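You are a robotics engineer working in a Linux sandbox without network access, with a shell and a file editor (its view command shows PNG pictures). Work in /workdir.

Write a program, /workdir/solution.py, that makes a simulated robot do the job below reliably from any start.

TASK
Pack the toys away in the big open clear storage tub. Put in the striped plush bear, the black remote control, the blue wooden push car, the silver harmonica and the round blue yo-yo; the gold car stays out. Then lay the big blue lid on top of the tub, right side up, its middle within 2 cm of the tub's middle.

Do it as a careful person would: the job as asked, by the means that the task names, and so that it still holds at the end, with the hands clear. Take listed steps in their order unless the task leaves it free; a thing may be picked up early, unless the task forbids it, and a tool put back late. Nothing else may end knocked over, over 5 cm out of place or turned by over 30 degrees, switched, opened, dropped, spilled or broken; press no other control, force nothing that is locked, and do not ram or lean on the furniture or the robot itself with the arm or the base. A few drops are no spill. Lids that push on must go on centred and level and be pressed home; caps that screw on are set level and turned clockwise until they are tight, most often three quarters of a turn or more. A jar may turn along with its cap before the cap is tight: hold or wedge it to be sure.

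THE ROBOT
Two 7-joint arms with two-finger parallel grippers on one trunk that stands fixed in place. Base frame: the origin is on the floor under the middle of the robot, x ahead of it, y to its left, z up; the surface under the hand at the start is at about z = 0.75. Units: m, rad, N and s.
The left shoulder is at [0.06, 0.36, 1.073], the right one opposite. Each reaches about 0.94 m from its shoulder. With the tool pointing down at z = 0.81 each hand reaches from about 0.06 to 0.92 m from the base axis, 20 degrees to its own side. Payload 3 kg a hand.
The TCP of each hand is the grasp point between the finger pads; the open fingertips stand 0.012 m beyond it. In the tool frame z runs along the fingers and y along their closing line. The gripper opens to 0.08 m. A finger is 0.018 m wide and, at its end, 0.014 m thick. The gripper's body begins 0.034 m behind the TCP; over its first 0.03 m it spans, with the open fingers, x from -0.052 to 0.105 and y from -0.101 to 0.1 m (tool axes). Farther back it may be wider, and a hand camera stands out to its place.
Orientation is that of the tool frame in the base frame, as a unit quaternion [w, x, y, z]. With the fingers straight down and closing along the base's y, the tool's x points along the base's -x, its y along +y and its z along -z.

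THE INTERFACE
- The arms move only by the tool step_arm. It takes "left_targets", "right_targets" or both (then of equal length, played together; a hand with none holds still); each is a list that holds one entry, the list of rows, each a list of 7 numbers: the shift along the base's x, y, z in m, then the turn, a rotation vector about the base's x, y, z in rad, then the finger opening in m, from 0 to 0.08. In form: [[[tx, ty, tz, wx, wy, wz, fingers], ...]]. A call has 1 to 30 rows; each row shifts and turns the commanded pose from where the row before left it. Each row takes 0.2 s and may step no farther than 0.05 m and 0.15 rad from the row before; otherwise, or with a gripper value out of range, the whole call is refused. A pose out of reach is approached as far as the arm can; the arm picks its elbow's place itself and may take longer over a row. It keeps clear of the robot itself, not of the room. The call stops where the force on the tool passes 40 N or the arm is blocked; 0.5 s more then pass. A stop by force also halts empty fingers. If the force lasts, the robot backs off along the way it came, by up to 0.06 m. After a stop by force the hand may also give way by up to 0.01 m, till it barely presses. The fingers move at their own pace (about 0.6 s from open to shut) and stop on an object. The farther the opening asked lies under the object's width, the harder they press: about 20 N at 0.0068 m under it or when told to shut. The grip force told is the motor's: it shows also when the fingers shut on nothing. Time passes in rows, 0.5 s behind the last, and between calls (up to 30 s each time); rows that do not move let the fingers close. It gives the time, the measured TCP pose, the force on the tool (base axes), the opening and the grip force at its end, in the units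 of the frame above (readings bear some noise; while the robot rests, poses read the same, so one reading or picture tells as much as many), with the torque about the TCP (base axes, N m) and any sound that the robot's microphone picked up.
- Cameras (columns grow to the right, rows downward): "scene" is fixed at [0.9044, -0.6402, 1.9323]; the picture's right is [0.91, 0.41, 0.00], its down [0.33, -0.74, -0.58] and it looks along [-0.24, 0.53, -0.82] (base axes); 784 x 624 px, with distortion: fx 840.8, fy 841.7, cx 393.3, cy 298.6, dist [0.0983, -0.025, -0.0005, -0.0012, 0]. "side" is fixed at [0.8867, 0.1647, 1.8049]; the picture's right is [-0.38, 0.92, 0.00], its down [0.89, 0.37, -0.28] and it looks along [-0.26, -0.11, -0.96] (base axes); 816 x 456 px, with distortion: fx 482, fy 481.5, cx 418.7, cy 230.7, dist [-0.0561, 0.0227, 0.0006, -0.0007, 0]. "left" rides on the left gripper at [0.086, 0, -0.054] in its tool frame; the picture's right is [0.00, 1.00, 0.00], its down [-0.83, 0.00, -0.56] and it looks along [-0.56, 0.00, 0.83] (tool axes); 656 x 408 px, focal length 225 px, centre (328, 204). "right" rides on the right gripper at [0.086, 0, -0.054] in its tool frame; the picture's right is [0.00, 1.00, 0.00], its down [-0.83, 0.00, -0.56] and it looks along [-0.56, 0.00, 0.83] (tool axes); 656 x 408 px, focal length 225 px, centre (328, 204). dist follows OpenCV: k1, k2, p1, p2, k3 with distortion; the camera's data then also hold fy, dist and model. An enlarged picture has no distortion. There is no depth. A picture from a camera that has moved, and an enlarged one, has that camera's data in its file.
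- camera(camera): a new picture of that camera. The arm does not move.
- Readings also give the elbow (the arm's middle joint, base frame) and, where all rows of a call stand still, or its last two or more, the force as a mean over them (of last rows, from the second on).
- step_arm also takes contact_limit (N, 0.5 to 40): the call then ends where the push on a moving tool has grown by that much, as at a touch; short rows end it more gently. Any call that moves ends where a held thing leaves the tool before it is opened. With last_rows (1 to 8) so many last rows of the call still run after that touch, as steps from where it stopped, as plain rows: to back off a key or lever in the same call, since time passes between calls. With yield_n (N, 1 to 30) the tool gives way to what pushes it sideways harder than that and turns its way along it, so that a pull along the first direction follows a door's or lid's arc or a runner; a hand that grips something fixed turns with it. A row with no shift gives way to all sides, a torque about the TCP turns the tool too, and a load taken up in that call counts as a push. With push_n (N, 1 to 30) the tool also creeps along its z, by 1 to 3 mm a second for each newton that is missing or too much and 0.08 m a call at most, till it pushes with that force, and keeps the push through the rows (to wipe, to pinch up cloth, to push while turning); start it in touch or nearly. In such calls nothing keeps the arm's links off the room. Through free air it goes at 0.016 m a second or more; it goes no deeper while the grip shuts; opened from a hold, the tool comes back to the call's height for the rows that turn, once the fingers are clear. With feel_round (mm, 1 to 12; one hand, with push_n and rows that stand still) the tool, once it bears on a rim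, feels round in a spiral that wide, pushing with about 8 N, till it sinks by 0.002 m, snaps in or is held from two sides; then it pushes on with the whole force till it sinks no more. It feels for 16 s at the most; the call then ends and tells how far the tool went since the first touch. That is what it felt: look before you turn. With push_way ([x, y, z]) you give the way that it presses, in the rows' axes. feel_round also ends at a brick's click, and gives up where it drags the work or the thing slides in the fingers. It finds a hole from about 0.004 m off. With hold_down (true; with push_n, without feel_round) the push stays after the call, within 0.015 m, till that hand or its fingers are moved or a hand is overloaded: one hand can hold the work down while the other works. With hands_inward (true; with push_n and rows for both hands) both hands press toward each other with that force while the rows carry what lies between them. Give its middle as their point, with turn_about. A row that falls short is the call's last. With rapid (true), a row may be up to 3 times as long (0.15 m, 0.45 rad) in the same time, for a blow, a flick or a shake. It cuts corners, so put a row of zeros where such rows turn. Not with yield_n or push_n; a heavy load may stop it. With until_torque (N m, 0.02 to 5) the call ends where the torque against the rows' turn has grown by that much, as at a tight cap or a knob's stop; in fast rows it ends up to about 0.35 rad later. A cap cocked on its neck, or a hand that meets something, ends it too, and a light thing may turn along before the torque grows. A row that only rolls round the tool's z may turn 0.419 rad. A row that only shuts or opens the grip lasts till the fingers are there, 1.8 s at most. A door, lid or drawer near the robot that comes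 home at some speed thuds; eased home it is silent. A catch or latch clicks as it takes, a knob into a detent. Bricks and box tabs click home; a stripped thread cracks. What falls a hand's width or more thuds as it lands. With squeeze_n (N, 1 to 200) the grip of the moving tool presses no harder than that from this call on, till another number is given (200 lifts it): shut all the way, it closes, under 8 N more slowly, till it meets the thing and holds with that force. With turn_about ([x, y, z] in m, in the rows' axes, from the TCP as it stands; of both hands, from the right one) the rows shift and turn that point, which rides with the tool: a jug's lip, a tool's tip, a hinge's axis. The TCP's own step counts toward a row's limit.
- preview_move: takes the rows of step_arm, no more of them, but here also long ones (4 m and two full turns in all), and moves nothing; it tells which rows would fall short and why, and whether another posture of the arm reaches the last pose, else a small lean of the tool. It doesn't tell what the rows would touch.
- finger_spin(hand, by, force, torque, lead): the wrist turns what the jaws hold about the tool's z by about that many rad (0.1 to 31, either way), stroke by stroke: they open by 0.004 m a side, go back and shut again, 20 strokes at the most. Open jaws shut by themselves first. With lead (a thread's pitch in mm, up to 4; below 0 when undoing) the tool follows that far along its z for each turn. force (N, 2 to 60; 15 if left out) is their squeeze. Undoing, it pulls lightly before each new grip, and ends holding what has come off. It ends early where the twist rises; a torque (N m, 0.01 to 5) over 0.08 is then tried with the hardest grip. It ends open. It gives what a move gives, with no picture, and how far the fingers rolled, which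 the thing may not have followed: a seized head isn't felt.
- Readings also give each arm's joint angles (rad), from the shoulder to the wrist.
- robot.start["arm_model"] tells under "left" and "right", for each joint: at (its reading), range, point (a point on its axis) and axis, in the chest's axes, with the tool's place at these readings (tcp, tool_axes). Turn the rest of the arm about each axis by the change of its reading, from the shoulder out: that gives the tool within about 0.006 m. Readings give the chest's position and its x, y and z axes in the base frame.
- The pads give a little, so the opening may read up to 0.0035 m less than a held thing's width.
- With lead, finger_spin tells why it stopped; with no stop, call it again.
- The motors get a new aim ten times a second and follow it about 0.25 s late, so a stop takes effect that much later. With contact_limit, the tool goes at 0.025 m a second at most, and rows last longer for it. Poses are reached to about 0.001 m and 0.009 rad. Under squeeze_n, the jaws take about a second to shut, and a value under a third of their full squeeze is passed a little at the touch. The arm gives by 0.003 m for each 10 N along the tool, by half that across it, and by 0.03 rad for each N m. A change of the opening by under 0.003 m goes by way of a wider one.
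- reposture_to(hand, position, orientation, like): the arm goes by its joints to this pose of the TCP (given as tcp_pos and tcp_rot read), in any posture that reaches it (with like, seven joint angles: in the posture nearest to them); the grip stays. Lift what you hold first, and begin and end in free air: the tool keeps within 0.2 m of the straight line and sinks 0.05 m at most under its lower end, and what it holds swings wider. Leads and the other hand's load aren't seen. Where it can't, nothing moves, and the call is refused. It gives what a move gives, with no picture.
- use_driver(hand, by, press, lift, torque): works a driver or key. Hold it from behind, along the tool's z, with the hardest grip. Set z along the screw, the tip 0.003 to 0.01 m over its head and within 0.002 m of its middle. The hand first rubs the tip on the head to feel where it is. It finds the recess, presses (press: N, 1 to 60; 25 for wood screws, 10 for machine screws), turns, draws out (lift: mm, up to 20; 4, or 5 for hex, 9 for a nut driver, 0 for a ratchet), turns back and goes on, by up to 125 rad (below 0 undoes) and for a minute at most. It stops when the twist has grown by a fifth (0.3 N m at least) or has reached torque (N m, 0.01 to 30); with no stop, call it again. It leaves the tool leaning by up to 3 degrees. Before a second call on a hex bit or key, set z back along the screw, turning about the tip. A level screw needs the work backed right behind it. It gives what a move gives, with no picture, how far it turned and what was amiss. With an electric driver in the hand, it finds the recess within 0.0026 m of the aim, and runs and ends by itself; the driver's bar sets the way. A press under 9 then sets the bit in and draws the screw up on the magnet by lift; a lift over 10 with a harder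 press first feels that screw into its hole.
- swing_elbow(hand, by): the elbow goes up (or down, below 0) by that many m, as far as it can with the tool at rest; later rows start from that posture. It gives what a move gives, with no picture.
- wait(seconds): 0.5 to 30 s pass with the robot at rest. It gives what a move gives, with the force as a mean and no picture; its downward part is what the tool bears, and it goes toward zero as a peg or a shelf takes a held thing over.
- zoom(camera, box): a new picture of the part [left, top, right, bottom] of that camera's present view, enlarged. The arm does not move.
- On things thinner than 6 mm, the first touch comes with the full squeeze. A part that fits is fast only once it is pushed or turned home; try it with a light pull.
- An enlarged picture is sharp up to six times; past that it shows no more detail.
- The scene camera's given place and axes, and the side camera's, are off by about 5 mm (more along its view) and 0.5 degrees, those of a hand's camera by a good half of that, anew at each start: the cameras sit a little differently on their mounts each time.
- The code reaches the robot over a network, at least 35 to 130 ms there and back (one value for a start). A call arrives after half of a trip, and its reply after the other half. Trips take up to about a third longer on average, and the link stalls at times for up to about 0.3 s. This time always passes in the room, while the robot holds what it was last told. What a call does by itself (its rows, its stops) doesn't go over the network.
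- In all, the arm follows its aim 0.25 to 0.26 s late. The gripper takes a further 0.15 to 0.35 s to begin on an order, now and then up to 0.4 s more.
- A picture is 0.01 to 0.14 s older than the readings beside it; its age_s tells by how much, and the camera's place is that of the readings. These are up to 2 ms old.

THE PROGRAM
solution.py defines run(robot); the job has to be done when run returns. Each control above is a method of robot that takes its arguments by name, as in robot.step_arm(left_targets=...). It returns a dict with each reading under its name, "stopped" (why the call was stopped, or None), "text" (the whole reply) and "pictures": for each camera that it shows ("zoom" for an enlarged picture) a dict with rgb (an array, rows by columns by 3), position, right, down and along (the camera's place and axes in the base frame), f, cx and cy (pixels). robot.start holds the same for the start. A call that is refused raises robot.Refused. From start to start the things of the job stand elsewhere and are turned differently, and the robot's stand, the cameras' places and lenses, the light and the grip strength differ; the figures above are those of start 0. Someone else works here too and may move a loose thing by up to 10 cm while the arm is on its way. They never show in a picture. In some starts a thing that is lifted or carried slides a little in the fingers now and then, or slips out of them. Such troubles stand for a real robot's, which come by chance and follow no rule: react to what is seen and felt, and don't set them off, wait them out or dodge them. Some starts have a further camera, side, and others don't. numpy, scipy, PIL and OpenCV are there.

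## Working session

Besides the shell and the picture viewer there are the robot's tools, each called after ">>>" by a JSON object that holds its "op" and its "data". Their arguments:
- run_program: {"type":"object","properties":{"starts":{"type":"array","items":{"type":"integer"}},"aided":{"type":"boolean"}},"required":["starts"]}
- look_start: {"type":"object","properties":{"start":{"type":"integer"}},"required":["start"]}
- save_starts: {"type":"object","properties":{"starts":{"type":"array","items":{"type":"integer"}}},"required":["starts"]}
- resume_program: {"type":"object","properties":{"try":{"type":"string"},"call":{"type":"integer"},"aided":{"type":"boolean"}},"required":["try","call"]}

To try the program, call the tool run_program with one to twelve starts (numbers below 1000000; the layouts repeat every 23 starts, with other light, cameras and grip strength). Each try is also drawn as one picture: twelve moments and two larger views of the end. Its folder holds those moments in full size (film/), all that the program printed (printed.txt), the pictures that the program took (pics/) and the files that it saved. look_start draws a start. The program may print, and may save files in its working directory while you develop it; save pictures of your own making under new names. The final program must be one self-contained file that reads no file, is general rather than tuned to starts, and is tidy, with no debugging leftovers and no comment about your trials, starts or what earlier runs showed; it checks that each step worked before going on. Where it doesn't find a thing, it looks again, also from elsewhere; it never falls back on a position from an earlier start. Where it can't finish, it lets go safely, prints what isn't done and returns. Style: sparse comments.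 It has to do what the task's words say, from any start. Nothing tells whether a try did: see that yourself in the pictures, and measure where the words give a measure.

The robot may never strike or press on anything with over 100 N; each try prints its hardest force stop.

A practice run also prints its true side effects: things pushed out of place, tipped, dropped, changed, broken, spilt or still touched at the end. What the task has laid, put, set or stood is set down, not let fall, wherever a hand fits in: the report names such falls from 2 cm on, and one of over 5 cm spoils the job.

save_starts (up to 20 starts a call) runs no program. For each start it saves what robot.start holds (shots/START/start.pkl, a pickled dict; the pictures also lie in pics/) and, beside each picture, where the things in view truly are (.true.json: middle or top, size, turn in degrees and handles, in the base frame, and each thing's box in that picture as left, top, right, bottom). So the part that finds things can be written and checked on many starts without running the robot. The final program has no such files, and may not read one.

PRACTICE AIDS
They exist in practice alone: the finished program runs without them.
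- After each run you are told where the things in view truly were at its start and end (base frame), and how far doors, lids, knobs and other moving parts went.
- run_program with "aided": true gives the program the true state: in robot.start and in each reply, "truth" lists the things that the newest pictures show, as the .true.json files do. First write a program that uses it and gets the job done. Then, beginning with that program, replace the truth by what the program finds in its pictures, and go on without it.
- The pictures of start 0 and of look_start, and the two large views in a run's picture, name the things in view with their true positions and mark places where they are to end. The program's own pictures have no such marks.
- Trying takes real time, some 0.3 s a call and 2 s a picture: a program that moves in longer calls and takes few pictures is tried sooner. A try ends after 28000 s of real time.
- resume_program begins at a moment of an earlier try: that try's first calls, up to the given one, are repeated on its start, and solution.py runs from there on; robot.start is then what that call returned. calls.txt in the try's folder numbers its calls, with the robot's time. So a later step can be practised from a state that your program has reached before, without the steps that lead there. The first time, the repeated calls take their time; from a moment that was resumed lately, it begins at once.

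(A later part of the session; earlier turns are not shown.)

>>> {"op": "run_program", "data": {"starts": [541,542,543,544,545,546,547,548,549,550,551]}}

```text
start 541: the program ran to its end; ended at 391 s after 170 calls; force stops 0; side effects: none; picture: runs/102_start541/film.png
truly, at the start (base frame, m): striped plush bear middle [0.666, -0.042, 0.78]; clear storage tub middle [0.565, 0.298, 0.804], turned -88.0 degrees; blue wooden push car middle [0.823, 0.409, 0.785], turned 92.0 degrees; black remote control middle [0.823, -0.047, 0.765], turned -55.0 degrees; yo-yo middle [0.803, 0.07, 0.768], turned 51.0 degrees; harmonica middle [0.731, 0.117, 0.76], turned -88.0 degrees; blue tub lid middle [0.42, -0.037, 0.757], turned -90.0 degrees; battery middle [0.61, 0.485, 0.761], turned 3.0 degrees; battery middle [0.61, 0.52, 0.761], turned 0.0 degrees; orange forward key middle [0.791, -0.029, 0.767], slid to -0.0 (shut 0.0, open 0.002); white battery tray middle [0.61, 0.52, 0.757], turned -90.0 degrees; left car door middle [0.77, -0.244, 0.779], turned to 0.0 degrees (shut 0.0, open 60.0); battery middle [0.61, 0.555, 0.761], turned -3.0 degrees; gold toy car middle [0.765, -0.278, 0.781], turned -89.0 degrees; rear axle middle [0.713, -0.279, 0.765], turned to -0.0 degrees (shut 0.0, open 360.0); left front wheel middle [0.817, -0.241, 0.765], turned to 0.0 degrees (shut 0.0, open 360.0)
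truly, at the end (base frame, m): striped plush bear middle [0.498, 0.295, 0.784]; clear storage tub middle [0.566, 0.299, 0.804], turned -88.0 degrees; blue wooden push car middle [0.623, 0.291, 0.789], turned -88.0 degrees; black remote control middle [0.569, 0.275, 0.769], turned 93.0 degrees; yo-yo middle [0.547, 0.369, 0.772], turned 132.0 degrees; harmonica middle [0.568, 0.256, 0.795], turned 93.0 degrees; blue tub lid middle [0.565, 0.299, 0.857], turned -87.0 degrees; battery middle [0.61, 0.555, 0.761], turned -3.0 degrees; sponge middle [0.6, 0.695, 0.766]; battery middle [0.61, 0.52, 0.761], turned 0.0 degrees; white battery tray middle [0.61, 0.52, 0.757], turned -90.0 degrees; battery middle [0.61, 0.485, 0.761], turned 3.0 degrees; plastic cup middle [0.725, 0.72, 0.8], turned -90.0 degrees; kitchen scale tare button middle [0.779, 0.52, 0.769], slid to -0.0 (shut 0.0, open 0.002); surface spray bottle trigger middle [0.894, 0.72, 0.93], turned to -0.0 degrees (shut 0.0, open 20.0); rear push car wheels middle [0.622, 0.329, 0.77], turned to -4.7 degrees (shut 0.0, open 360.0)
truly, parts that move: orange forward key slides from 0 (shut) to 2 (open) mm: -0 at the start, -0 to -0 on the way, -0 at the end; left car door turns from 0 (shut) to 60 (open) degrees: 0 at the start, 0 to 0 on the way, 0 at the end; rear axle turns from 0 (shut) to 360 (open) degrees: -0 at the start, -0 to -0 on the way, -0 at the end; left front wheel turns from 0 (shut) to 360 (open) degrees: 0 at the start, 0 to 0 on the way, 0 at the end; right car door turns from 0 (shut) to 60 (open) degrees: 0 at the start, 0 to 0 on the way, 0 at the end; rear push car wheels turns from 0 (shut) to 360 (open) degrees: 0 at the start, -9 to 0 on the way, -4.7 at the end; right front wheel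 turns from 0 (shut) to 360 (open) degrees: 0 at the start, 0 to 0 on the way, 0 at the end; black reverse key slides from 0 (shut) to 2 (open) mm: -0 at the start, -0 to -0 on the way, -0 at the end

start 542: the program ran to its end; ended at 367 s after 157 calls; force stops 0; side effects: none; picture: runs/102_start542/film.png
truly, at the start (base frame, m): striped plush bear middle [0.613, -0.158, 0.78]; clear storage tub middle [0.56, 0.133, 0.804], turned -86.0 degrees; blue wooden push car middle [0.88, 0.145, 0.785], turned -73.0 degrees; black remote control middle [0.773, -0.143, 0.765], turned -43.0 degrees; yo-yo middle [0.856, 0.271, 0.768], turned -63.0 degrees; harmonica middle [0.806, 0.011, 0.76], turned 33.0 degrees; blue tub lid middle [0.39, -0.14, 0.757], turned -90.0 degrees; battery middle [0.61, 0.435, 0.761], turned 3.0 degrees; rear axle middle [0.683, -0.382, 0.765], turned to -0.0 degrees (shut 0.0, open 360.0); left car door middle [0.74, -0.348, 0.779], turned to 0.0 degrees (shut 0.0, open 60.0); battery middle [0.61, 0.47, 0.761], turned 0.0 degrees; orange forward key middle [0.737, -0.132, 0.767], slid to -0.0 (shut 0.0, open 0.002); white battery tray middle [0.61, 0.47, 0.757], turned -90.0 degrees
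truly, at the end (base frame, m): striped plush bear middle [0.497, 0.131, 0.785]; clear storage tub middle [0.563, 0.135, 0.804], turned -86.0 degrees; blue wooden push car middle [0.622, 0.134, 0.789], turned -88.0 degrees; black remote control middle [0.559, 0.168, 0.769], turned -84.0 degrees; yo-yo middle [0.552, 0.066, 0.772], turned -160.0 degrees; harmonica middle [0.562, 0.168, 0.795], turned 88.0 degrees; blue tub lid middle [0.562, 0.135, 0.857], turned -85.0 degrees; sponge middle [0.6, 0.645, 0.766]; battery middle [0.61, 0.505, 0.761], turned -3.0 degrees; battery middle [0.61, 0.47, 0.761], turned 0.0 degrees; plastic cup middle [0.725, 0.67, 0.8], turned -90.0 degrees; white battery tray middle [0.61, 0.47, 0.757], turned -90.0 degrees; battery middle [0.61, 0.435, 0.761], turned 3.0 degrees; small steel screwdriver middle [0.71, -0.485, 0.754], turned -149.0 degrees; rear axle middle [0.683, -0.382, 0.765], turned to -0.0 degrees (shut 0.0, open 360.0); right car door middle [0.741, -0.415, 0.779], turned to 0.0 degrees (shut 0.0, open 60.0)
truly, parts that move: rear axle turns from 0 (shut) to 360 (open) degrees: -0 at the start, -0 to -0 on the way, -0 at the end; left car door turns from 0 (shut) to 60 (open) degrees: 0 at the start, 0 to 0 on the way, 0 at the end; orange forward key slides from 0 (shut) to 2 (open) mm: -0 at the start, -0 to -0 on the way, -0 at the end; right car door turns from 0 (shut) to 60 (open) degrees: 0 at the start, 0 to 0 on the way, 0 at the end; black reverse key slides from 0 (shut) to 2 (open) mm: -0 at the start, -0 to -0 on the way, -0 at the end; left front wheel turns from 0 (shut) to 360 (open) degrees: 0 at the start, 0 to 0 on the way, 0 at the end; rear push car wheels turns from 0 (shut) to 360 (open) degrees: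 0 at the start, -8.9 to 0 on the way, -3.6 at the end; front push car wheels turns from 0 (shut) to 360 (open) degrees: 0 at the start, -5.1 to 3.6 on the way, 3.6 at the end

start 543: the program ran to its end; ended at 382 s after 162 calls; force stops 0; side effects: none; picture: runs/102_start543/film.png
truly, at the start (base frame, m): striped plush bear middle [0.609, -0.271, 0.78]; clear storage tub middle [0.49, 0.182, 0.804], turned 24.0 degrees; blue wooden push car middle [0.719, 0.067, 0.785], turned 54.0 degrees; black remote control middle [0.686, -0.078, 0.765], turned 46.0 degrees; yo-yo middle [0.825, 0.265, 0.768], turned -167.0 degrees; harmonica middle [0.569, -0.079, 0.76], turned -139.0 degrees; blue tub lid middle [0.37, -0.175, 0.757], turned -90.0 degrees; battery middle [0.56, 0.435, 0.761], turned 3.0 degrees; front push car wheels middle [0.741, 0.098, 0.766], turned to 0.0 degrees (shut 0.0, open 360.0); battery middle [0.56, 0.47, 0.761], turned 0.0 degrees; rear push car wheels middle [0.697, 0.036, 0.766], turned to 0.0 degrees (shut 0.0, open 360.0); white battery tray middle [0.56, 0.47, 0.757], turned -90.0 degrees; kitchen scale tare button middle [0.729, 0.47, 0.769], slid to -0.0 (shut 0.0, open 0.002); battery middle [0.56, 0.505, 0.761], turned -3.0 degrees
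truly, at the end (base frame, m): striped plush bear middle [0.437, 0.153, 0.784]; clear storage tub middle [0.492, 0.183, 0.804], turned 24.0 degrees; blue wooden push car middle [0.529, 0.216, 0.789], turned 112.0 degrees; black remote control middle [0.482, 0.213, 0.769], turned -67.0 degrees; yo-yo middle [0.521, 0.118, 0.778], turned 112.0 degrees; harmonica middle [0.476, 0.225, 0.795], turned 114.0 degrees; blue tub lid middle [0.492, 0.183, 0.857], turned -66.0 degrees; sponge middle [0.55, 0.645, 0.766]; plastic cup middle [0.675, 0.67, 0.8], turned -90.0 degrees; battery middle [0.56, 0.505, 0.761], turned -3.0 degrees; battery middle [0.56, 0.47, 0.761], turned 0.0 degrees; white battery tray middle [0.56, 0.47, 0.757], turned -90.0 degrees; battery middle [0.56, 0.435, 0.761], turned 3.0 degrees; surface spray bottle trigger middle [0.844, 0.67, 0.93], turned to -0.0 degrees (shut 0.0, open 20.0); small steel screwdriver middle [0.691, -0.52, 0.754], turned -149.0 degrees; rear axle middle [0.663, -0.416, 0.765], turned to -0.0 degrees (shut 0.0, open 360.0)
truly, parts that move: front push car wheels turns from 0 (shut) to 360 (open) degrees: 0 at the start, -6.8 to 3.7 on the way, 3.7 at the end; rear push car wheels turns from 0 (shut) to 360 (open) degrees: 0 at the start, -9.3 to 1 on the way, 1 at the end; kitchen scale tare button slides from 0 (shut) to 2 (open) mm: -0 at the start, -0 to -0 on the way, -0 at the end; rear axle turns from 0 (shut) to 360 (open) degrees: -0 at the start, -0 to -0 on the way, -0 at the end; left car door turns from 0 (shut) to 60 (open) degrees: 0 at the start, 0 to 0 on the way, 0 at the end; right car door turns from 0 (shut) to 60 (open) degrees: 0 at the start, 0 to 0 on the way, 0 at the end; left front wheel turns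 from 0 (shut) to 360 (open) degrees: 0 at the start, 0 to 0 on the way, 0 at the end; orange forward key slides from 0 (shut) to 2 (open) mm: -0 at the start, -0 to -0 on the way, -0 at the end

start 544: the program ran to its end; ended at 488 s after 214 calls; force stops 0; side effects: none; picture: runs/102_start544/film.png
truly, at the start (base frame, m): striped plush bear middle [0.655, 0.007, 0.78]; clear storage tub middle [0.528, 0.23, 0.804], turned -90.0 degrees; blue wooden push car middle [0.922, 0.136, 0.785], turned -122.0 degrees; black remote control middle [0.796, -0.189, 0.765], turned -23.0 degrees; yo-yo middle [0.869, -0.039, 0.768], turned -92.0 degrees; harmonica middle [0.719, 0.172, 0.76], turned 40.0 degrees; blue tub lid middle [0.408, -0.09, 0.757], turned -90.0 degrees; left car door middle [0.758, -0.298, 0.779], turned to 0.0 degrees (shut 0.0, open 60.0); rear axle middle [0.701, -0.332, 0.765], turned to -0.0 degrees (shut 0.0, open 360.0); gold toy car middle [0.753, -0.331, 0.781], turned -89.0 degrees; battery middle [0.66, 0.485, 0.761], turned 3.0 degrees; right car door middle [0.759, -0.365, 0.779], turned to 0.0 degrees (shut 0.0, open 60.0); left front wheel middle [0.805, -0.294, 0.765], turned to 0.0 degrees (shut 0.0, open 360.0); battery middle [0.66, 0.52, 0.761], turned 0.0 degrees; white battery tray middle [0.66, 0.52, 0.757], turned -90.0 degrees; battery middle [0.66, 0.555, 0.761], turned -3.0 degrees
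truly, at the end (base frame, m): striped plush bear middle [0.528, 0.294, 0.785]; clear storage tub middle [0.527, 0.227, 0.804], turned -90.0 degrees; blue wooden push car middle [0.521, 0.175, 0.789], turned -180.0 degrees; black remote control middle [0.492, 0.223, 0.769], turned -1.0 degrees; yo-yo middle [0.598, 0.229, 0.772], turned -96.0 degrees; harmonica middle [0.488, 0.222, 0.795], turned -180.0 degrees; blue tub lid middle [0.527, 0.227, 0.857], turned -90.0 degrees; battery middle [0.66, 0.555, 0.761], turned -3.0 degrees; sponge middle [0.65, 0.695, 0.766]; battery middle [0.66, 0.52, 0.761], turned 0.0 degrees; white battery tray middle [0.66, 0.52, 0.757], turned -90.0 degrees; battery middle [0.66, 0.485, 0.761], turned 3.0 degrees; plastic cup middle [0.775, 0.72, 0.8], turned -90.0 degrees; small steel screwdriver middle [0.728, -0.435, 0.754], turned -149.0 degrees; kitchen scale tare button middle [0.829, 0.52, 0.769], slid to -0.0 (shut 0.0, open 0.002)
truly, parts that move: left car door turns from 0 (shut) to 60 (open) degrees: 0 at the start, 0 to 0 on the way, 0 at the end; rear axle turns from 0 (shut) to 360 (open) degrees: -0 at the start, -0 to -0 on the way, -0 at the end; right car door turns from 0 (shut) to 60 (open) degrees: 0 at the start, 0 to 0 on the way, 0 at the end; left front wheel turns from 0 (shut) to 360 (open) degrees: 0 at the start, 0 to 0 on the way, 0 at the end; orange forward key slides from 0 (shut) to 2 (open) mm: -0 at the start, -0 to -0 on the way, -0 at the end; black reverse key slides from 0 (shut) to 2 (open) mm: -0 at the start, -0 to -0 on the way, -0 at the end; front push car wheels turns from 0 (shut) to 360 (open) degrees: 0 at the start, -99.6 to 0.4 on the way, -99.6 at the end; rear push car wheels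 turns from 0 (shut) to 360 (open) degrees: 0 at the start, -13.9 to 0.4 on the way, -13.9 at the end

start 545: the program ran to its end; ended at 496 s after 202 calls; force stops 0; side effects: none; picture: runs/102_start545/film.png
truly, at the start (base frame, m): striped plush bear middle [0.587, -0.162, 0.78]; clear storage tub middle [0.556, 0.192, 0.804], turned 172.0 degrees; blue wooden push car middle [0.773, 0.149, 0.785], turned 87.0 degrees; black remote control middle [0.756, -0.26, 0.765], turned -6.0 degrees; yo-yo middle [0.896, 0.031, 0.768], turned 78.0 degrees; harmonica middle [0.768, -0.097, 0.76], turned 129.0 degrees; blue tub lid middle [0.37, -0.23, 0.757], turned -90.0 degrees; battery middle [0.56, 0.385, 0.761], turned 3.0 degrees; orange forward key middle [0.722, -0.272, 0.767], slid to -0.0 (shut 0.0, open 0.002); battery middle [0.56, 0.42, 0.761], turned 0.0 degrees; black reverse key middle [0.753, -0.274, 0.766], slid to -0.0 (shut 0.0, open 0.002); white battery tray middle [0.56, 0.42, 0.757], turned -90.0 degrees; battery middle [0.56, 0.455, 0.761], turned -3.0 degrees; left car door middle [0.72, -0.437, 0.779], turned to 0.0 degrees (shut 0.0, open 60.0); rear axle middle [0.663, -0.471, 0.765], turned to -0.0 degrees (shut 0.0, open 360.0)
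truly, at the end (base frame, m): striped plush bear middle [0.49, 0.2, 0.785]; clear storage tub middle [0.558, 0.19, 0.804], turned 172.0 degrees; blue wooden push car middle [0.615, 0.178, 0.789], turned -99.0 degrees; black remote control middle [0.559, 0.164, 0.769], turned 82.0 degrees; yo-yo middle [0.559, 0.26, 0.772], turned -37.0 degrees; harmonica middle [0.557, 0.152, 0.795], turned -98.0 degrees; blue tub lid middle [0.557, 0.19, 0.857], turned -97.0 degrees; sponge middle [0.55, 0.595, 0.766]; plastic cup middle [0.675, 0.62, 0.8], turned -90.0 degrees; battery middle [0.56, 0.455, 0.761], turned -3.0 degrees; surface spray bottle trigger middle [0.844, 0.62, 0.93], turned to -0.0 degrees (shut 0.0, open 20.0); rear axle middle [0.663, -0.471, 0.765], turned to -0.0 degrees (shut 0.0, open 360.0); battery middle [0.56, 0.42, 0.761], turned 0.0 degrees; right car door middle [0.721, -0.504, 0.779], turned to 0.0 degrees (shut 0.0, open 60.0); white battery tray middle [0.56, 0.42, 0.757], turned -90.0 degrees; small steel screwdriver middle [0.69, -0.575, 0.754], turned -149.0 degrees
truly, parts that move: orange forward key slides from 0 (shut) to 2 (open) mm: -0 at the start, -0 to -0 on the way, -0 at the end; black reverse key slides from 0 (shut) to 2 (open) mm: -0 at the start, -0 to -0 on the way, -0 at the end; left car door turns from 0 (shut) to 60 (open) degrees: 0 at the start, 0 to 0 on the way, 0 at the end; rear axle turns from 0 (shut) to 360 (open) degrees: -0 at the start, -0 to -0 on the way, -0 at the end; front push car wheels turns from 0 (shut) to 360 (open) degrees: 0 at the start, -21 to 0 on the way, -21 at the end; kitchen scale tare button slides from 0 (shut) to 2 (open) mm: -0 at the start, -0 to -0 on the way, -0 at the end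; rear push car wheels turns from 0 (shut) to 360 (open) degrees: 0 at the start, -14.3 to 0 on the way, -13.3 at the end; clear pencil case lid turns from 0 (shut) to 110 (open) degrees: 134.7 at the start, 134.7 to 134.7 on the way, 134.7 at the end

start 546: the program ran to its end; ended at 587 s after 250 calls; force stops 0; side effects: none; picture: runs/102_start546/film.png
truly, at the start (base frame, m): striped plush bear middle [0.604, -0.209, 0.78]; clear storage tub middle [0.49, 0.078, 0.804], turned -90.0 degrees; blue wooden push car middle [0.719, 0.204, 0.785], turned -30.0 degrees; black remote control middle [0.759, -0.182, 0.765], turned -62.0 degrees; yo-yo middle [0.88, 0.12, 0.768], turned -3.0 degrees; harmonica middle [0.881, -0.022, 0.76], turned 166.0 degrees; blue tub lid middle [0.37, -0.242, 0.757], turned -90.0 degrees; rear push car wheels middle [0.686, 0.223, 0.766], turned to 0.0 degrees (shut 0.0, open 360.0); battery middle [0.56, 0.285, 0.761], turned 3.0 degrees; battery middle [0.56, 0.32, 0.761], turned 0.0 degrees; orange forward key middle [0.729, -0.16, 0.767], slid to -0.0 (shut 0.0, open 0.002); black reverse key middle [0.745, -0.187, 0.766], slid to -0.0 (shut 0.0, open 0.002); front push car wheels middle [0.752, 0.185, 0.766], turned to 0.0 degrees (shut 0.0, open 360.0); white battery tray middle [0.56, 0.32, 0.757], turned -90.0 degrees; left car door middle [0.72, -0.45, 0.779], turned to 0.0 degrees (shut 0.0, open 60.0); battery middle [0.56, 0.355, 0.761], turned -3.0 degrees
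truly, at the end (base frame, m): striped plush bear middle [0.499, 0.144, 0.784]; clear storage tub middle [0.492, 0.077, 0.804], turned -91.0 degrees; blue wooden push car middle [0.507, 0.024, 0.789], turned -1.0 degrees; black remote control middle [0.524, 0.072, 0.769], turned 178.0 degrees; yo-yo middle [0.421, 0.086, 0.772], turned -18.0 degrees; harmonica middle [0.528, 0.073, 0.795], turned 177.0 degrees; blue tub lid middle [0.49, 0.074, 0.865], turned -91.0 degrees; sponge middle [0.55, 0.495, 0.766]; plastic cup middle [0.675, 0.52, 0.8], turned -90.0 degrees; rear axle middle [0.663, -0.484, 0.765], turned to -0.0 degrees (shut 0.0, open 360.0); surface spray bottle trigger middle [0.844, 0.52, 0.93], turned to -0.0 degrees (shut 0.0, open 20.0); right car door middle [0.721, -0.517, 0.779], turned to 0.0 degrees (shut 0.0, open 60.0); small steel screwdriver middle [0.69, -0.587, 0.754], turned -149.0 degrees; gold toy car middle [0.715, -0.483, 0.781], turned -89.0 degrees; left car door middle [0.72, -0.45, 0.779], turned to 0.0 degrees (shut 0.0, open 60.0); microfibre cloth middle [0.501, 0.809, 0.743], its own corners [[0.346, 0.968, 0.744], [0.343, 0.665, 0.744], [0.647, 0.657, 0.743], [0.649, 0.959, 0.746]], 100% lying open
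truly, parts that move: rear push car wheels turns from 0 (shut) to 360 (open) degrees: 0 at the start, -4.9 to 40.9 on the way, 32.2 at the end; orange forward key slides from 0 (shut) to 2 (open) mm: -0 at the start, -0 to -0 on the way, -0 at the end; black reverse key slides from 0 (shut) to 2 (open) mm: -0 at the start, -0 to -0 on the way, -0 at the end; front push car wheels turns from 0 (shut) to 360 (open) degrees: 0 at the start, -3.9 to 42.4 on the way, 33.7 at the end; left car door turns from 0 (shut) to 60 (open) degrees: 0 at the start, 0 to 0 on the way, 0 at the end; kitchen scale tare button slides from 0 (shut) to 2 (open) mm: -0 at the start, -0 to -0 on the way, -0 at the end; surface spray bottle trigger turns from 0 (shut) to 20 (open) degrees: -0 at the start, -0 to -0 on the way, -0 at the end; rear axle turns from 0 (shut) to 360 (open) degrees: -0 at the start, -0 to -0 on the way, -0 at the end

start 547: the program ran to its end; ended at 631 s after 273 calls; force stops 0; side effects: none; picture: runs/102_start547/film.png
truly, at the start (base frame, m): striped plush bear middle [0.646, -0.153, 0.78]; clear storage tub middle [0.471, 0.121, 0.804], turned 60.0 degrees; blue wooden push car middle [0.899, 0.225, 0.785], turned -146.0 degrees; black remote control middle [0.771, -0.352, 0.765], turned 5.0 degrees; yo-yo middle [0.701, 0.213, 0.768], turned -158.0 degrees; harmonica middle [0.876, 0.047, 0.76], turned -172.0 degrees; blue tub lid middle [0.401, -0.19, 0.757], turned -90.0 degrees; orange forward key middle [0.739, -0.371, 0.767], slid to -0.0 (shut 0.0, open 0.002); battery middle [0.56, 0.385, 0.761], turned 3.0 degrees
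truly, at the end (base frame, m): striped plush bear middle [0.41, 0.147, 0.785]; clear storage tub middle [0.471, 0.119, 0.804], turned 60.0 degrees; blue wooden push car middle [0.514, 0.08, 0.789], turned -123.0 degrees; black remote control middle [0.458, 0.095, 0.769], turned 60.0 degrees; yo-yo middle [0.502, 0.17, 0.772], turned 26.0 degrees; harmonica middle [0.458, 0.09, 0.795], turned 60.0 degrees; blue tub lid middle [0.471, 0.119, 0.857], turned -120.0 degrees; sponge middle [0.55, 0.595, 0.766]; plastic cup middle [0.675, 0.62, 0.8], turned -90.0 degrees; battery middle [0.56, 0.455, 0.761], turned -3.0 degrees; surface spray bottle trigger middle [0.844, 0.62, 0.93], turned to -0.0 degrees (shut 0.0, open 20.0); battery middle [0.56, 0.42, 0.761], turned 0.0 degrees; white battery tray middle [0.56, 0.42, 0.757], turned -90.0 degrees; battery middle [0.56, 0.385, 0.761], turned 3.0 degrees; rear axle middle [0.695, -0.432, 0.765], turned to 0.1 degrees (shut 0.0, open 360.0); small steel screwdriver middle [0.722, -0.535, 0.754], turned -149.0 degrees
truly, parts that move: orange forward key slides from 0 (shut) to 2 (open) mm: -0 at the start, -0 to -0 on the way, -0 at the end; rear axle turns from 0 (shut) to 360 (open) degrees: -0 at the start, -0 to 0.5 on the way, 0.1 at the end; kitchen scale tare button slides from 0 (shut) to 2 (open) mm: -0 at the start, -0 to -0 on the way, -0 at the end; left car door turns from 0 (shut) to 60 (open) degrees: 0 at the start, 0 to 0 on the way, 0 at the end; black reverse key slides from 0 (shut) to 2 (open) mm: -0 at the start, -0 to -0 on the way, -0 at the end; front push car wheels turns from 0 (shut) to 360 (open) degrees: 0 at the start, -10.3 to 0.9 on the way, -1.2 at the end; clear pencil case lid turns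 from 0 (shut) to 110 (open) degrees: 134.7 at the start, 134.7 to 134.7 on the way, 134.7 at the end; left front wheel turns from 0 (shut) to 360 (open) degrees: 0 at the start, 0 to 0.5 on the way, 0.1 at the end

start 548: the program ran to its end; ended at 541 s after 230 calls; force stops 0; side effects: none; picture: runs/102_start548/film.png
truly, at the start (base frame, m): striped plush bear middle [0.609, -0.276, 0.78]; clear storage tub middle [0.454, 0.13, 0.804], turned -90.0 degrees; blue wooden push car middle [0.626, 0.071, 0.785], turned -108.0 degrees; black remote control middle [0.743, -0.233, 0.765], turned -60.0 degrees; yo-yo middle [0.855, -0.012, 0.768], turned 80.0 degrees; harmonica middle [0.622, -0.091, 0.76], turned 54.0 degrees; blue tub lid middle [0.334, -0.19, 0.757], turned -90.0 degrees; rear push car wheels middle [0.638, 0.107, 0.766], turned to 0.0 degrees (shut 0.0, open 360.0); front push car wheels middle [0.614, 0.035, 0.766], turned to 0.0 degrees (shut 0.0, open 360.0); left car door middle [0.685, -0.398, 0.779], turned to 0.0 degrees (shut 0.0, open 60.0); rear axle middle [0.628, -0.432, 0.765], turned to -0.0 degrees (shut 0.0, open 360.0); orange forward key middle [0.712, -0.213, 0.767], slid to -0.0 (shut 0.0, open 0.002); black reverse key middle [0.73, -0.238, 0.766], slid to -0.0 (shut 0.0, open 0.002); gold toy car middle [0.68, -0.431, 0.781], turned -89.0 degrees
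truly, at the end (base frame, m): striped plush bear middle [0.459, 0.063, 0.786]; clear storage tub middle [0.454, 0.131, 0.804], turned -90.0 degrees; blue wooden push car middle [0.463, 0.186, 0.789], turned 3.0 degrees; black remote control middle [0.486, 0.132, 0.769], turned -180.0 degrees; yo-yo middle [0.401, 0.124, 0.781], turned -176.0 degrees; harmonica middle [0.491, 0.13, 0.795], turned -3.0 degrees; blue tub lid middle [0.454, 0.131, 0.857], turned -90.0 degrees; sponge middle [0.55, 0.595, 0.766]; plastic cup middle [0.675, 0.62, 0.8], turned -90.0 degrees; battery middle [0.56, 0.455, 0.761], turned -3.0 degrees; surface spray bottle trigger middle [0.844, 0.62, 0.93], turned to -0.0 degrees (shut 0.0, open 20.0); small steel screwdriver middle [0.655, -0.535, 0.754], turned -149.0 degrees; right car door middle [0.686, -0.465, 0.779], turned to 0.0 degrees (shut 0.0, open 60.0); battery middle [0.56, 0.42, 0.761], turned 0.0 degrees; rear axle middle [0.628, -0.432, 0.765], turned to -0.0 degrees (shut 0.0, open 360.0); white battery tray middle [0.56, 0.42, 0.757], turned -90.0 degrees
truly, parts that move: rear push car wheels turns from 0 (shut) to 360 (open) degrees: 0 at the start, -7.6 to 0 on the way, -7.6 at the end; front push car wheels turns from 0 (shut) to 360 (open) degrees: 0 at the start, -6.3 to 0 on the way, -6.3 at the end; left car door turns from 0 (shut) to 60 (open) degrees: 0 at the start, 0 to 0 on the way, 0 at the end; rear axle turns from 0 (shut) to 360 (open) degrees: -0 at the start, -0 to -0 on the way, -0 at the end; orange forward key slides from 0 (shut) to 2 (open) mm: -0 at the start, -0 to -0 on the way, -0 at the end; black reverse key slides from 0 (shut) to 2 (open) mm: -0 at the start, -0 to -0 on the way, -0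 at the end; left front wheel turns from 0 (shut) to 360 (open) degrees: 0 at the start, 0 to 0 on the way, 0 at the end; clear pencil case lid turns from 0 (shut) to 110 (open) degrees: 134.7 at the start, 134.7 to 134.7 on the way, 134.7 at the end

start 549: the program ran to its end; ended at 495 s after 208 calls; force stops 0; side effects: none; picture: runs/102_start549/film.png
truly, at the start (base frame, m): striped plush bear middle [0.502, -0.37, 0.78]; clear storage tub middle [0.487, 0.186, 0.804], turned 109.0 degrees; blue wooden push car middle [0.852, 0.381, 0.785], turned -1.0 degrees; black remote control middle [0.713, -0.092, 0.765], turned 3.0 degrees; yo-yo middle [0.875, 0.132, 0.768], turned 96.0 degrees; harmonica middle [0.691, 0.054, 0.76], turned -64.0 degrees; blue tub lid middle [0.37, -0.167, 0.757], turned -90.0 degrees; orange forward key middle [0.681, -0.11, 0.767], slid to -0.0 (shut 0.0, open 0.002); battery middle [0.56, 0.485, 0.761], turned 3.0 degrees
truly, at the end (base frame, m): striped plush bear middle [0.421, 0.164, 0.785]; clear storage tub middle [0.486, 0.186, 0.804], turned 109.0 degrees; blue wooden push car middle [0.53, 0.21, 0.789], turned 110.0 degrees; black remote control middle [0.477, 0.22, 0.769], turned -71.0 degrees; yo-yo middle [0.503, 0.125, 0.772], turned -22.0 degrees; harmonica middle [0.475, 0.226, 0.795], turned -71.0 degrees; blue tub lid middle [0.486, 0.186, 0.857], turned -69.0 degrees; battery middle [0.56, 0.555, 0.761], turned -3.0 degrees; sponge middle [0.55, 0.695, 0.766]; battery middle [0.56, 0.52, 0.761], turned 0.0 degrees; white battery tray middle [0.56, 0.52, 0.757], turned -90.0 degrees; battery middle [0.56, 0.485, 0.761], turned 3.0 degrees; plastic cup middle [0.675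, 0.72, 0.8], turned -90.0 degrees; surface spray bottle trigger middle [0.844, 0.72, 0.93], turned to -0.0 degrees (shut 0.0, open 20.0); kitchen scale tare button middle [0.729, 0.52, 0.769], slid to -0.0 (shut 0.0, open 0.002); small steel screwdriver middle [0.691, -0.513, 0.754], turned -149.0 degrees
truly, parts that move: orange forward key slides from 0 (shut) to 2 (open) mm: -0 at the start, -0 to -0 on the way, -0 at the end; rear axle turns from 0 (shut) to 360 (open) degrees: -0 at the start, -0 to -0 on the way, -0 at the end; left car door turns from 0 (shut) to 60 (open) degrees: 0 at the start, 0 to 0 on the way, 0 at the end; black reverse key slides from 0 (shut) to 2 (open) mm: -0 at the start, -0 to -0 on the way, -0 at the end; right car door turns from 0 (shut) to 60 (open) degrees: 0 at the start, 0 to 0 on the way, 0 at the end; left front wheel turns from 0 (shut) to 360 (open) degrees: 0 at the start, 0 to 0 on the way, 0 at the end; right front wheel turns from 0 (shut) to 360 (open) degrees: 0 at the start, 0 to 0 on the way, 0 at the end; rear push car wheels turns from 0 (shut) to 360 (open) degrees: 0 at the start, -2.2 to 0 on the way, -2.2 at the end

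start 550: the program ran to its end; ended at 456 s after 194 calls; force stops 0; side effects: none; picture: runs/102_start550/film.png
truly, at the start (base frame, m): striped plush bear middle [0.607, -0.201, 0.78]; clear storage tub middle [0.543, 0.144, 0.804], turned 106.0 degrees; blue wooden push car middle [0.769, 0.291, 0.785], turned -79.0 degrees; black remote control middle [0.761, -0.229, 0.765], turned -77.0 degrees; yo-yo middle [0.873, -0.006, 0.768], turned 128.0 degrees; harmonica middle [0.57, -0.076, 0.76], turned 167.0 degrees; blue tub lid middle [0.37, -0.228, 0.757], turned -90.0 degrees; battery middle [0.56, 0.385, 0.761], turned 3.0 degrees; orange forward key middle [0.738, -0.201, 0.767], slid to -0.0 (shut 0.0, open 0.002); black reverse key middle [0.747, -0.23, 0.766], slid to -0.0 (shut 0.0, open 0.002); battery middle [0.56, 0.42, 0.761], turned 0.0 degrees; white battery tray middle [0.56, 0.42, 0.757], turned -90.0 degrees; battery middle [0.56, 0.455, 0.761], turned -3.0 degrees; left car door middle [0.72, -0.435, 0.779], turned to 0.0 degrees (shut 0.0, open 60.0)
truly, at the end (base frame, m): striped plush bear middle [0.523, 0.207, 0.785]; clear storage tub middle [0.542, 0.141, 0.804], turned 106.0 degrees; blue wooden push car middle [0.547, 0.082, 0.789], turned -170.0 degrees; black remote control middle [0.513, 0.133, 0.769], turned 17.0 degrees; yo-yo middle [0.606, 0.169, 0.772], turned -75.0 degrees; harmonica middle [0.5, 0.131, 0.795], turned -165.0 degrees; blue tub lid middle [0.542, 0.14, 0.857], turned -72.0 degrees; sponge middle [0.55, 0.595, 0.766]; plastic cup middle [0.675, 0.62, 0.8], turned -90.0 degrees; battery middle [0.56, 0.455, 0.761], turned -3.0 degrees; surface spray bottle trigger middle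 [0.844, 0.62, 0.93], turned to -0.0 degrees (shut 0.0, open 20.0); battery middle [0.56, 0.42, 0.761], turned 0.0 degrees; rear axle middle [0.663, -0.47, 0.765], turned to -0.0 degrees (shut 0.0, open 360.0); white battery tray middle [0.56, 0.42, 0.757], turned -90.0 degrees; right car door middle [0.721, -0.502, 0.779], turned to 0.0 degrees (shut 0.0, open 60.0); small steel screwdriver middle [0.691, -0.574, 0.754], turned -149.0 degrees
truly, parts that move: orange forward key slides from 0 (shut) to 2 (open) mm: -0 at the start, -0 to -0 on the way, -0 at the end; black reverse key slides from 0 (shut) to 2 (open) mm: -0 at the start, -0 to -0 on the way, -0 at the end; left car door turns from 0 (shut) to 60 (open) degrees: 0 at the start, 0 to 0 on the way, 0 at the end; rear axle turns from 0 (shut) to 360 (open) degrees: -0 at the start, -0 to -0 on the way, -0 at the end; rear push car wheels turns from 0 (shut) to 360 (open) degrees: -0 at the start, -14.8 to 4.4 on the way, 1.6 at the end; front push car wheels turns from 0 (shut) to 360 (open) degrees: -0 at the start, -2.3 to 6.4 on the way, 6.4 at the end; clear pencil case lid turns from 0 (shut) to 110 (open) degrees: 134.7 at the start, 134.7 to 134.7 on the way, 134.7 at the end; kitchen scale tare button slides from 0 (shut) to 2 (open) mm: -0 at the start, -0 to -0 on the way, -0 at the end

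start 551: the program ran to its end; ended at 491 s after 208 calls; force stops 0; side effects: none; picture: runs/102_start551/film.png
truly, at the start (base frame, m): striped plush bear middle [0.543, -0.238, 0.78]; clear storage tub middle [0.482, 0.014, 0.804], turned -86.0 degrees; blue wooden push car middle [0.639, 0.301, 0.785], turned 84.0 degrees; black remote control middle [0.703, -0.382, 0.765], turned -25.0 degrees; yo-yo middle [0.918, -0.113, 0.768], turned 62.0 degrees; harmonica middle [0.772, -0.024, 0.76], turned -100.0 degrees; blue tub lid middle [0.317, -0.29, 0.757], turned -90.0 degrees; orange forward key middle [0.667, -0.383, 0.767], slid to -0.0 (shut 0.0, open 0.002); left car door middle [0.667, -0.497, 0.779], turned to 0.0 degrees (shut 0.0, open 60.0); gold toy car middle [0.662, -0.531, 0.781], turned -89.0 degrees; rear axle middle [0.61, -0.532, 0.765], turned to -0.0 degrees (shut 0.0, open 360.0); rear push car wheels middle [0.635, 0.263, 0.766], turned to 0.0 degrees (shut 0.0, open 360.0); left front wheel middle [0.714, -0.494, 0.765], turned to 0.0 degrees (shut 0.0, open 360.0); right car door middle [0.668, -0.564, 0.779], turned to 0.0 degrees (shut 0.0, open 60.0); kitchen scale tare button middle [0.729, 0.32, 0.769], slid to -0.0 (shut 0.0, open 0.002); battery middle [0.56, 0.285, 0.761], turned 3.0 degrees
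truly, at the end (base frame, m): striped plush bear middle [0.417, 0.009, 0.786]; clear storage tub middle [0.484, 0.014, 0.804], turned -86.0 degrees; blue wooden push car middle [0.54, 0.025, 0.789], turned 94.0 degrees; black remote control middle [0.488, 0.048, 0.769], turned -86.0 degrees; yo-yo middle [0.488, -0.054, 0.772], turned 155.0 degrees; harmonica middle [0.483, 0.047, 0.795], turned -86.0 degrees; blue tub lid middle [0.484, 0.014, 0.857], turned -87.0 degrees; sponge middle [0.55, 0.495, 0.766]; plastic cup middle [0.675, 0.52, 0.8], turned -90.0 degrees; rear axle middle [0.61, -0.532, 0.765], turned to -0.0 degrees (shut 0.0, open 360.0); right car door middle [0.668, -0.564, 0.779], turned to 0.0 degrees (shut 0.0, open 60.0); gold toy car middle [0.662, -0.531, 0.781], turned -89.0 degrees; left car door middle [0.667, -0.497, 0.779], turned to 0.0 degrees (shut 0.0, open 60.0); small steel screwdriver middle [0.638, -0.635, 0.754], turned -149.0 degrees; surface spray bottle trigger middle [0.844, 0.52, 0.93], turned to -0.0 degrees (shut 0.0, open 20.0); left front wheel middle [0.714, -0.494, 0.765], turned to 0.0 degrees (shut 0.0, open 360.0)
truly, parts that move: orange forward key slides from 0 (shut) to 2 (open) mm: -0 at the start, -0 to -0 on the way, -0 at the end; left car door turns from 0 (shut) to 60 (open) degrees: 0 at the start, 0 to 0 on the way, 0 at the end; rear axle turns from 0 (shut) to 360 (open) degrees: -0 at the start, -0 to -0 on the way, -0 at the end; rear push car wheels turns from 0 (shut) to 360 (open) degrees: 0 at the start, -7.9 to 4.3 on the way, -0.8 at the end; left front wheel turns from 0 (shut) to 360 (open) degrees: 0 at the start, 0 to 0 on the way, 0 at the end; right car door turns from 0 (shut) to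 60 (open) degrees: 0 at the start, 0 to 0 on the way, 0 at the end; kitchen scale tare button slides from 0 (shut) to 2 (open) mm: -0 at the start, -0 to -0 on the way, -0 at the end; front push car wheels turns from 0 (shut) to 360 (open) degrees: 0 at the start, 0 to 14.9 on the way, 13.6 at the end
```

```bash
cd /workdir && cat dev/sheet.py; ls runs/102_start546/pics | grep png | tail -14; ls runs/102_start546/film; tail -32 runs/102_start546/calls.txt; for d in runs/101_* runs/102_*; do [ -s $d/printed.txt ] && echo $d && cat $d/printed.txt; done
```

```text
import sys,glob,os
from PIL import Image, ImageDraw
run,a,b=sys.argv[1],int(sys.argv[2]),int(sys.argv[3])
cols=int(sys.argv[4]) if len(sys.argv)>4 else 5
fs=[f for f in sorted(glob.glob(f'/workdir/runs/{run}/pics/*.png')) if a<=int(os.path.basename(f)[:3])<=b]
w=min(656,1600//cols); h=int(w*408/656)
S=Image.new('RGB',(cols*w,(len(fs)+cols-1)//cols*h))
for i,f in enumerate(fs):
    im=Image.open(f).convert('RGB').resize((w,h)); ImageDraw.Draw(im).text((4,4),os.path.basename(f),fill=(255,255,0)); S.paste(im,((i%cols)*w,(i//cols)*h))
S.save('/tmp/sheet.png'); print(len(fs))
241_left.png
243_left.png
247_left.png
250_left.png
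258_left.png
261_left.png
266_right.png
269_right.png
274_left.png
276_left.png
278_left.png
282_left.png
285_left.png
289_left.png
00_0s.png
01_30s.png
02_64s.png
03_94s.png
04_127s.png
05_163s.png
06_200s.png
07_249s.png
08_321s.png
09_398s.png
10_475s.png
11_587s.png
219 526.9 s step_arm
220 527.0 s camera
221 529.5 s step_arm
222 529.7 s camera
223 534.5 s step_arm
224 535.3 s step_arm
225 537.1 s reposture_to
226 542.7 s step_arm
227 542.8 s camera
228 544.0 s step_arm
229 548.9 s step_arm
230 549.0 s camera
231 550.2 s step_arm
232 556.9 s step_arm
233 559.7 s step_arm
234 559.8 s camera
235 560.9 s step_arm
236 561.0 s camera
237 562.1 s step_arm
238 562.2 s camera
239 564.3 s step_arm
240 565.5 s step_arm
241 567.8 s step_arm
242 567.9 s camera
243 573.5 s step_arm
244 577.4 s step_arm
245 577.5 s camera
246 578.5 s step_arm
247 580.0 s reposture_to
248 582.2 s step_arm
249 582.4 s camera
250 587.0 s step_arm
```

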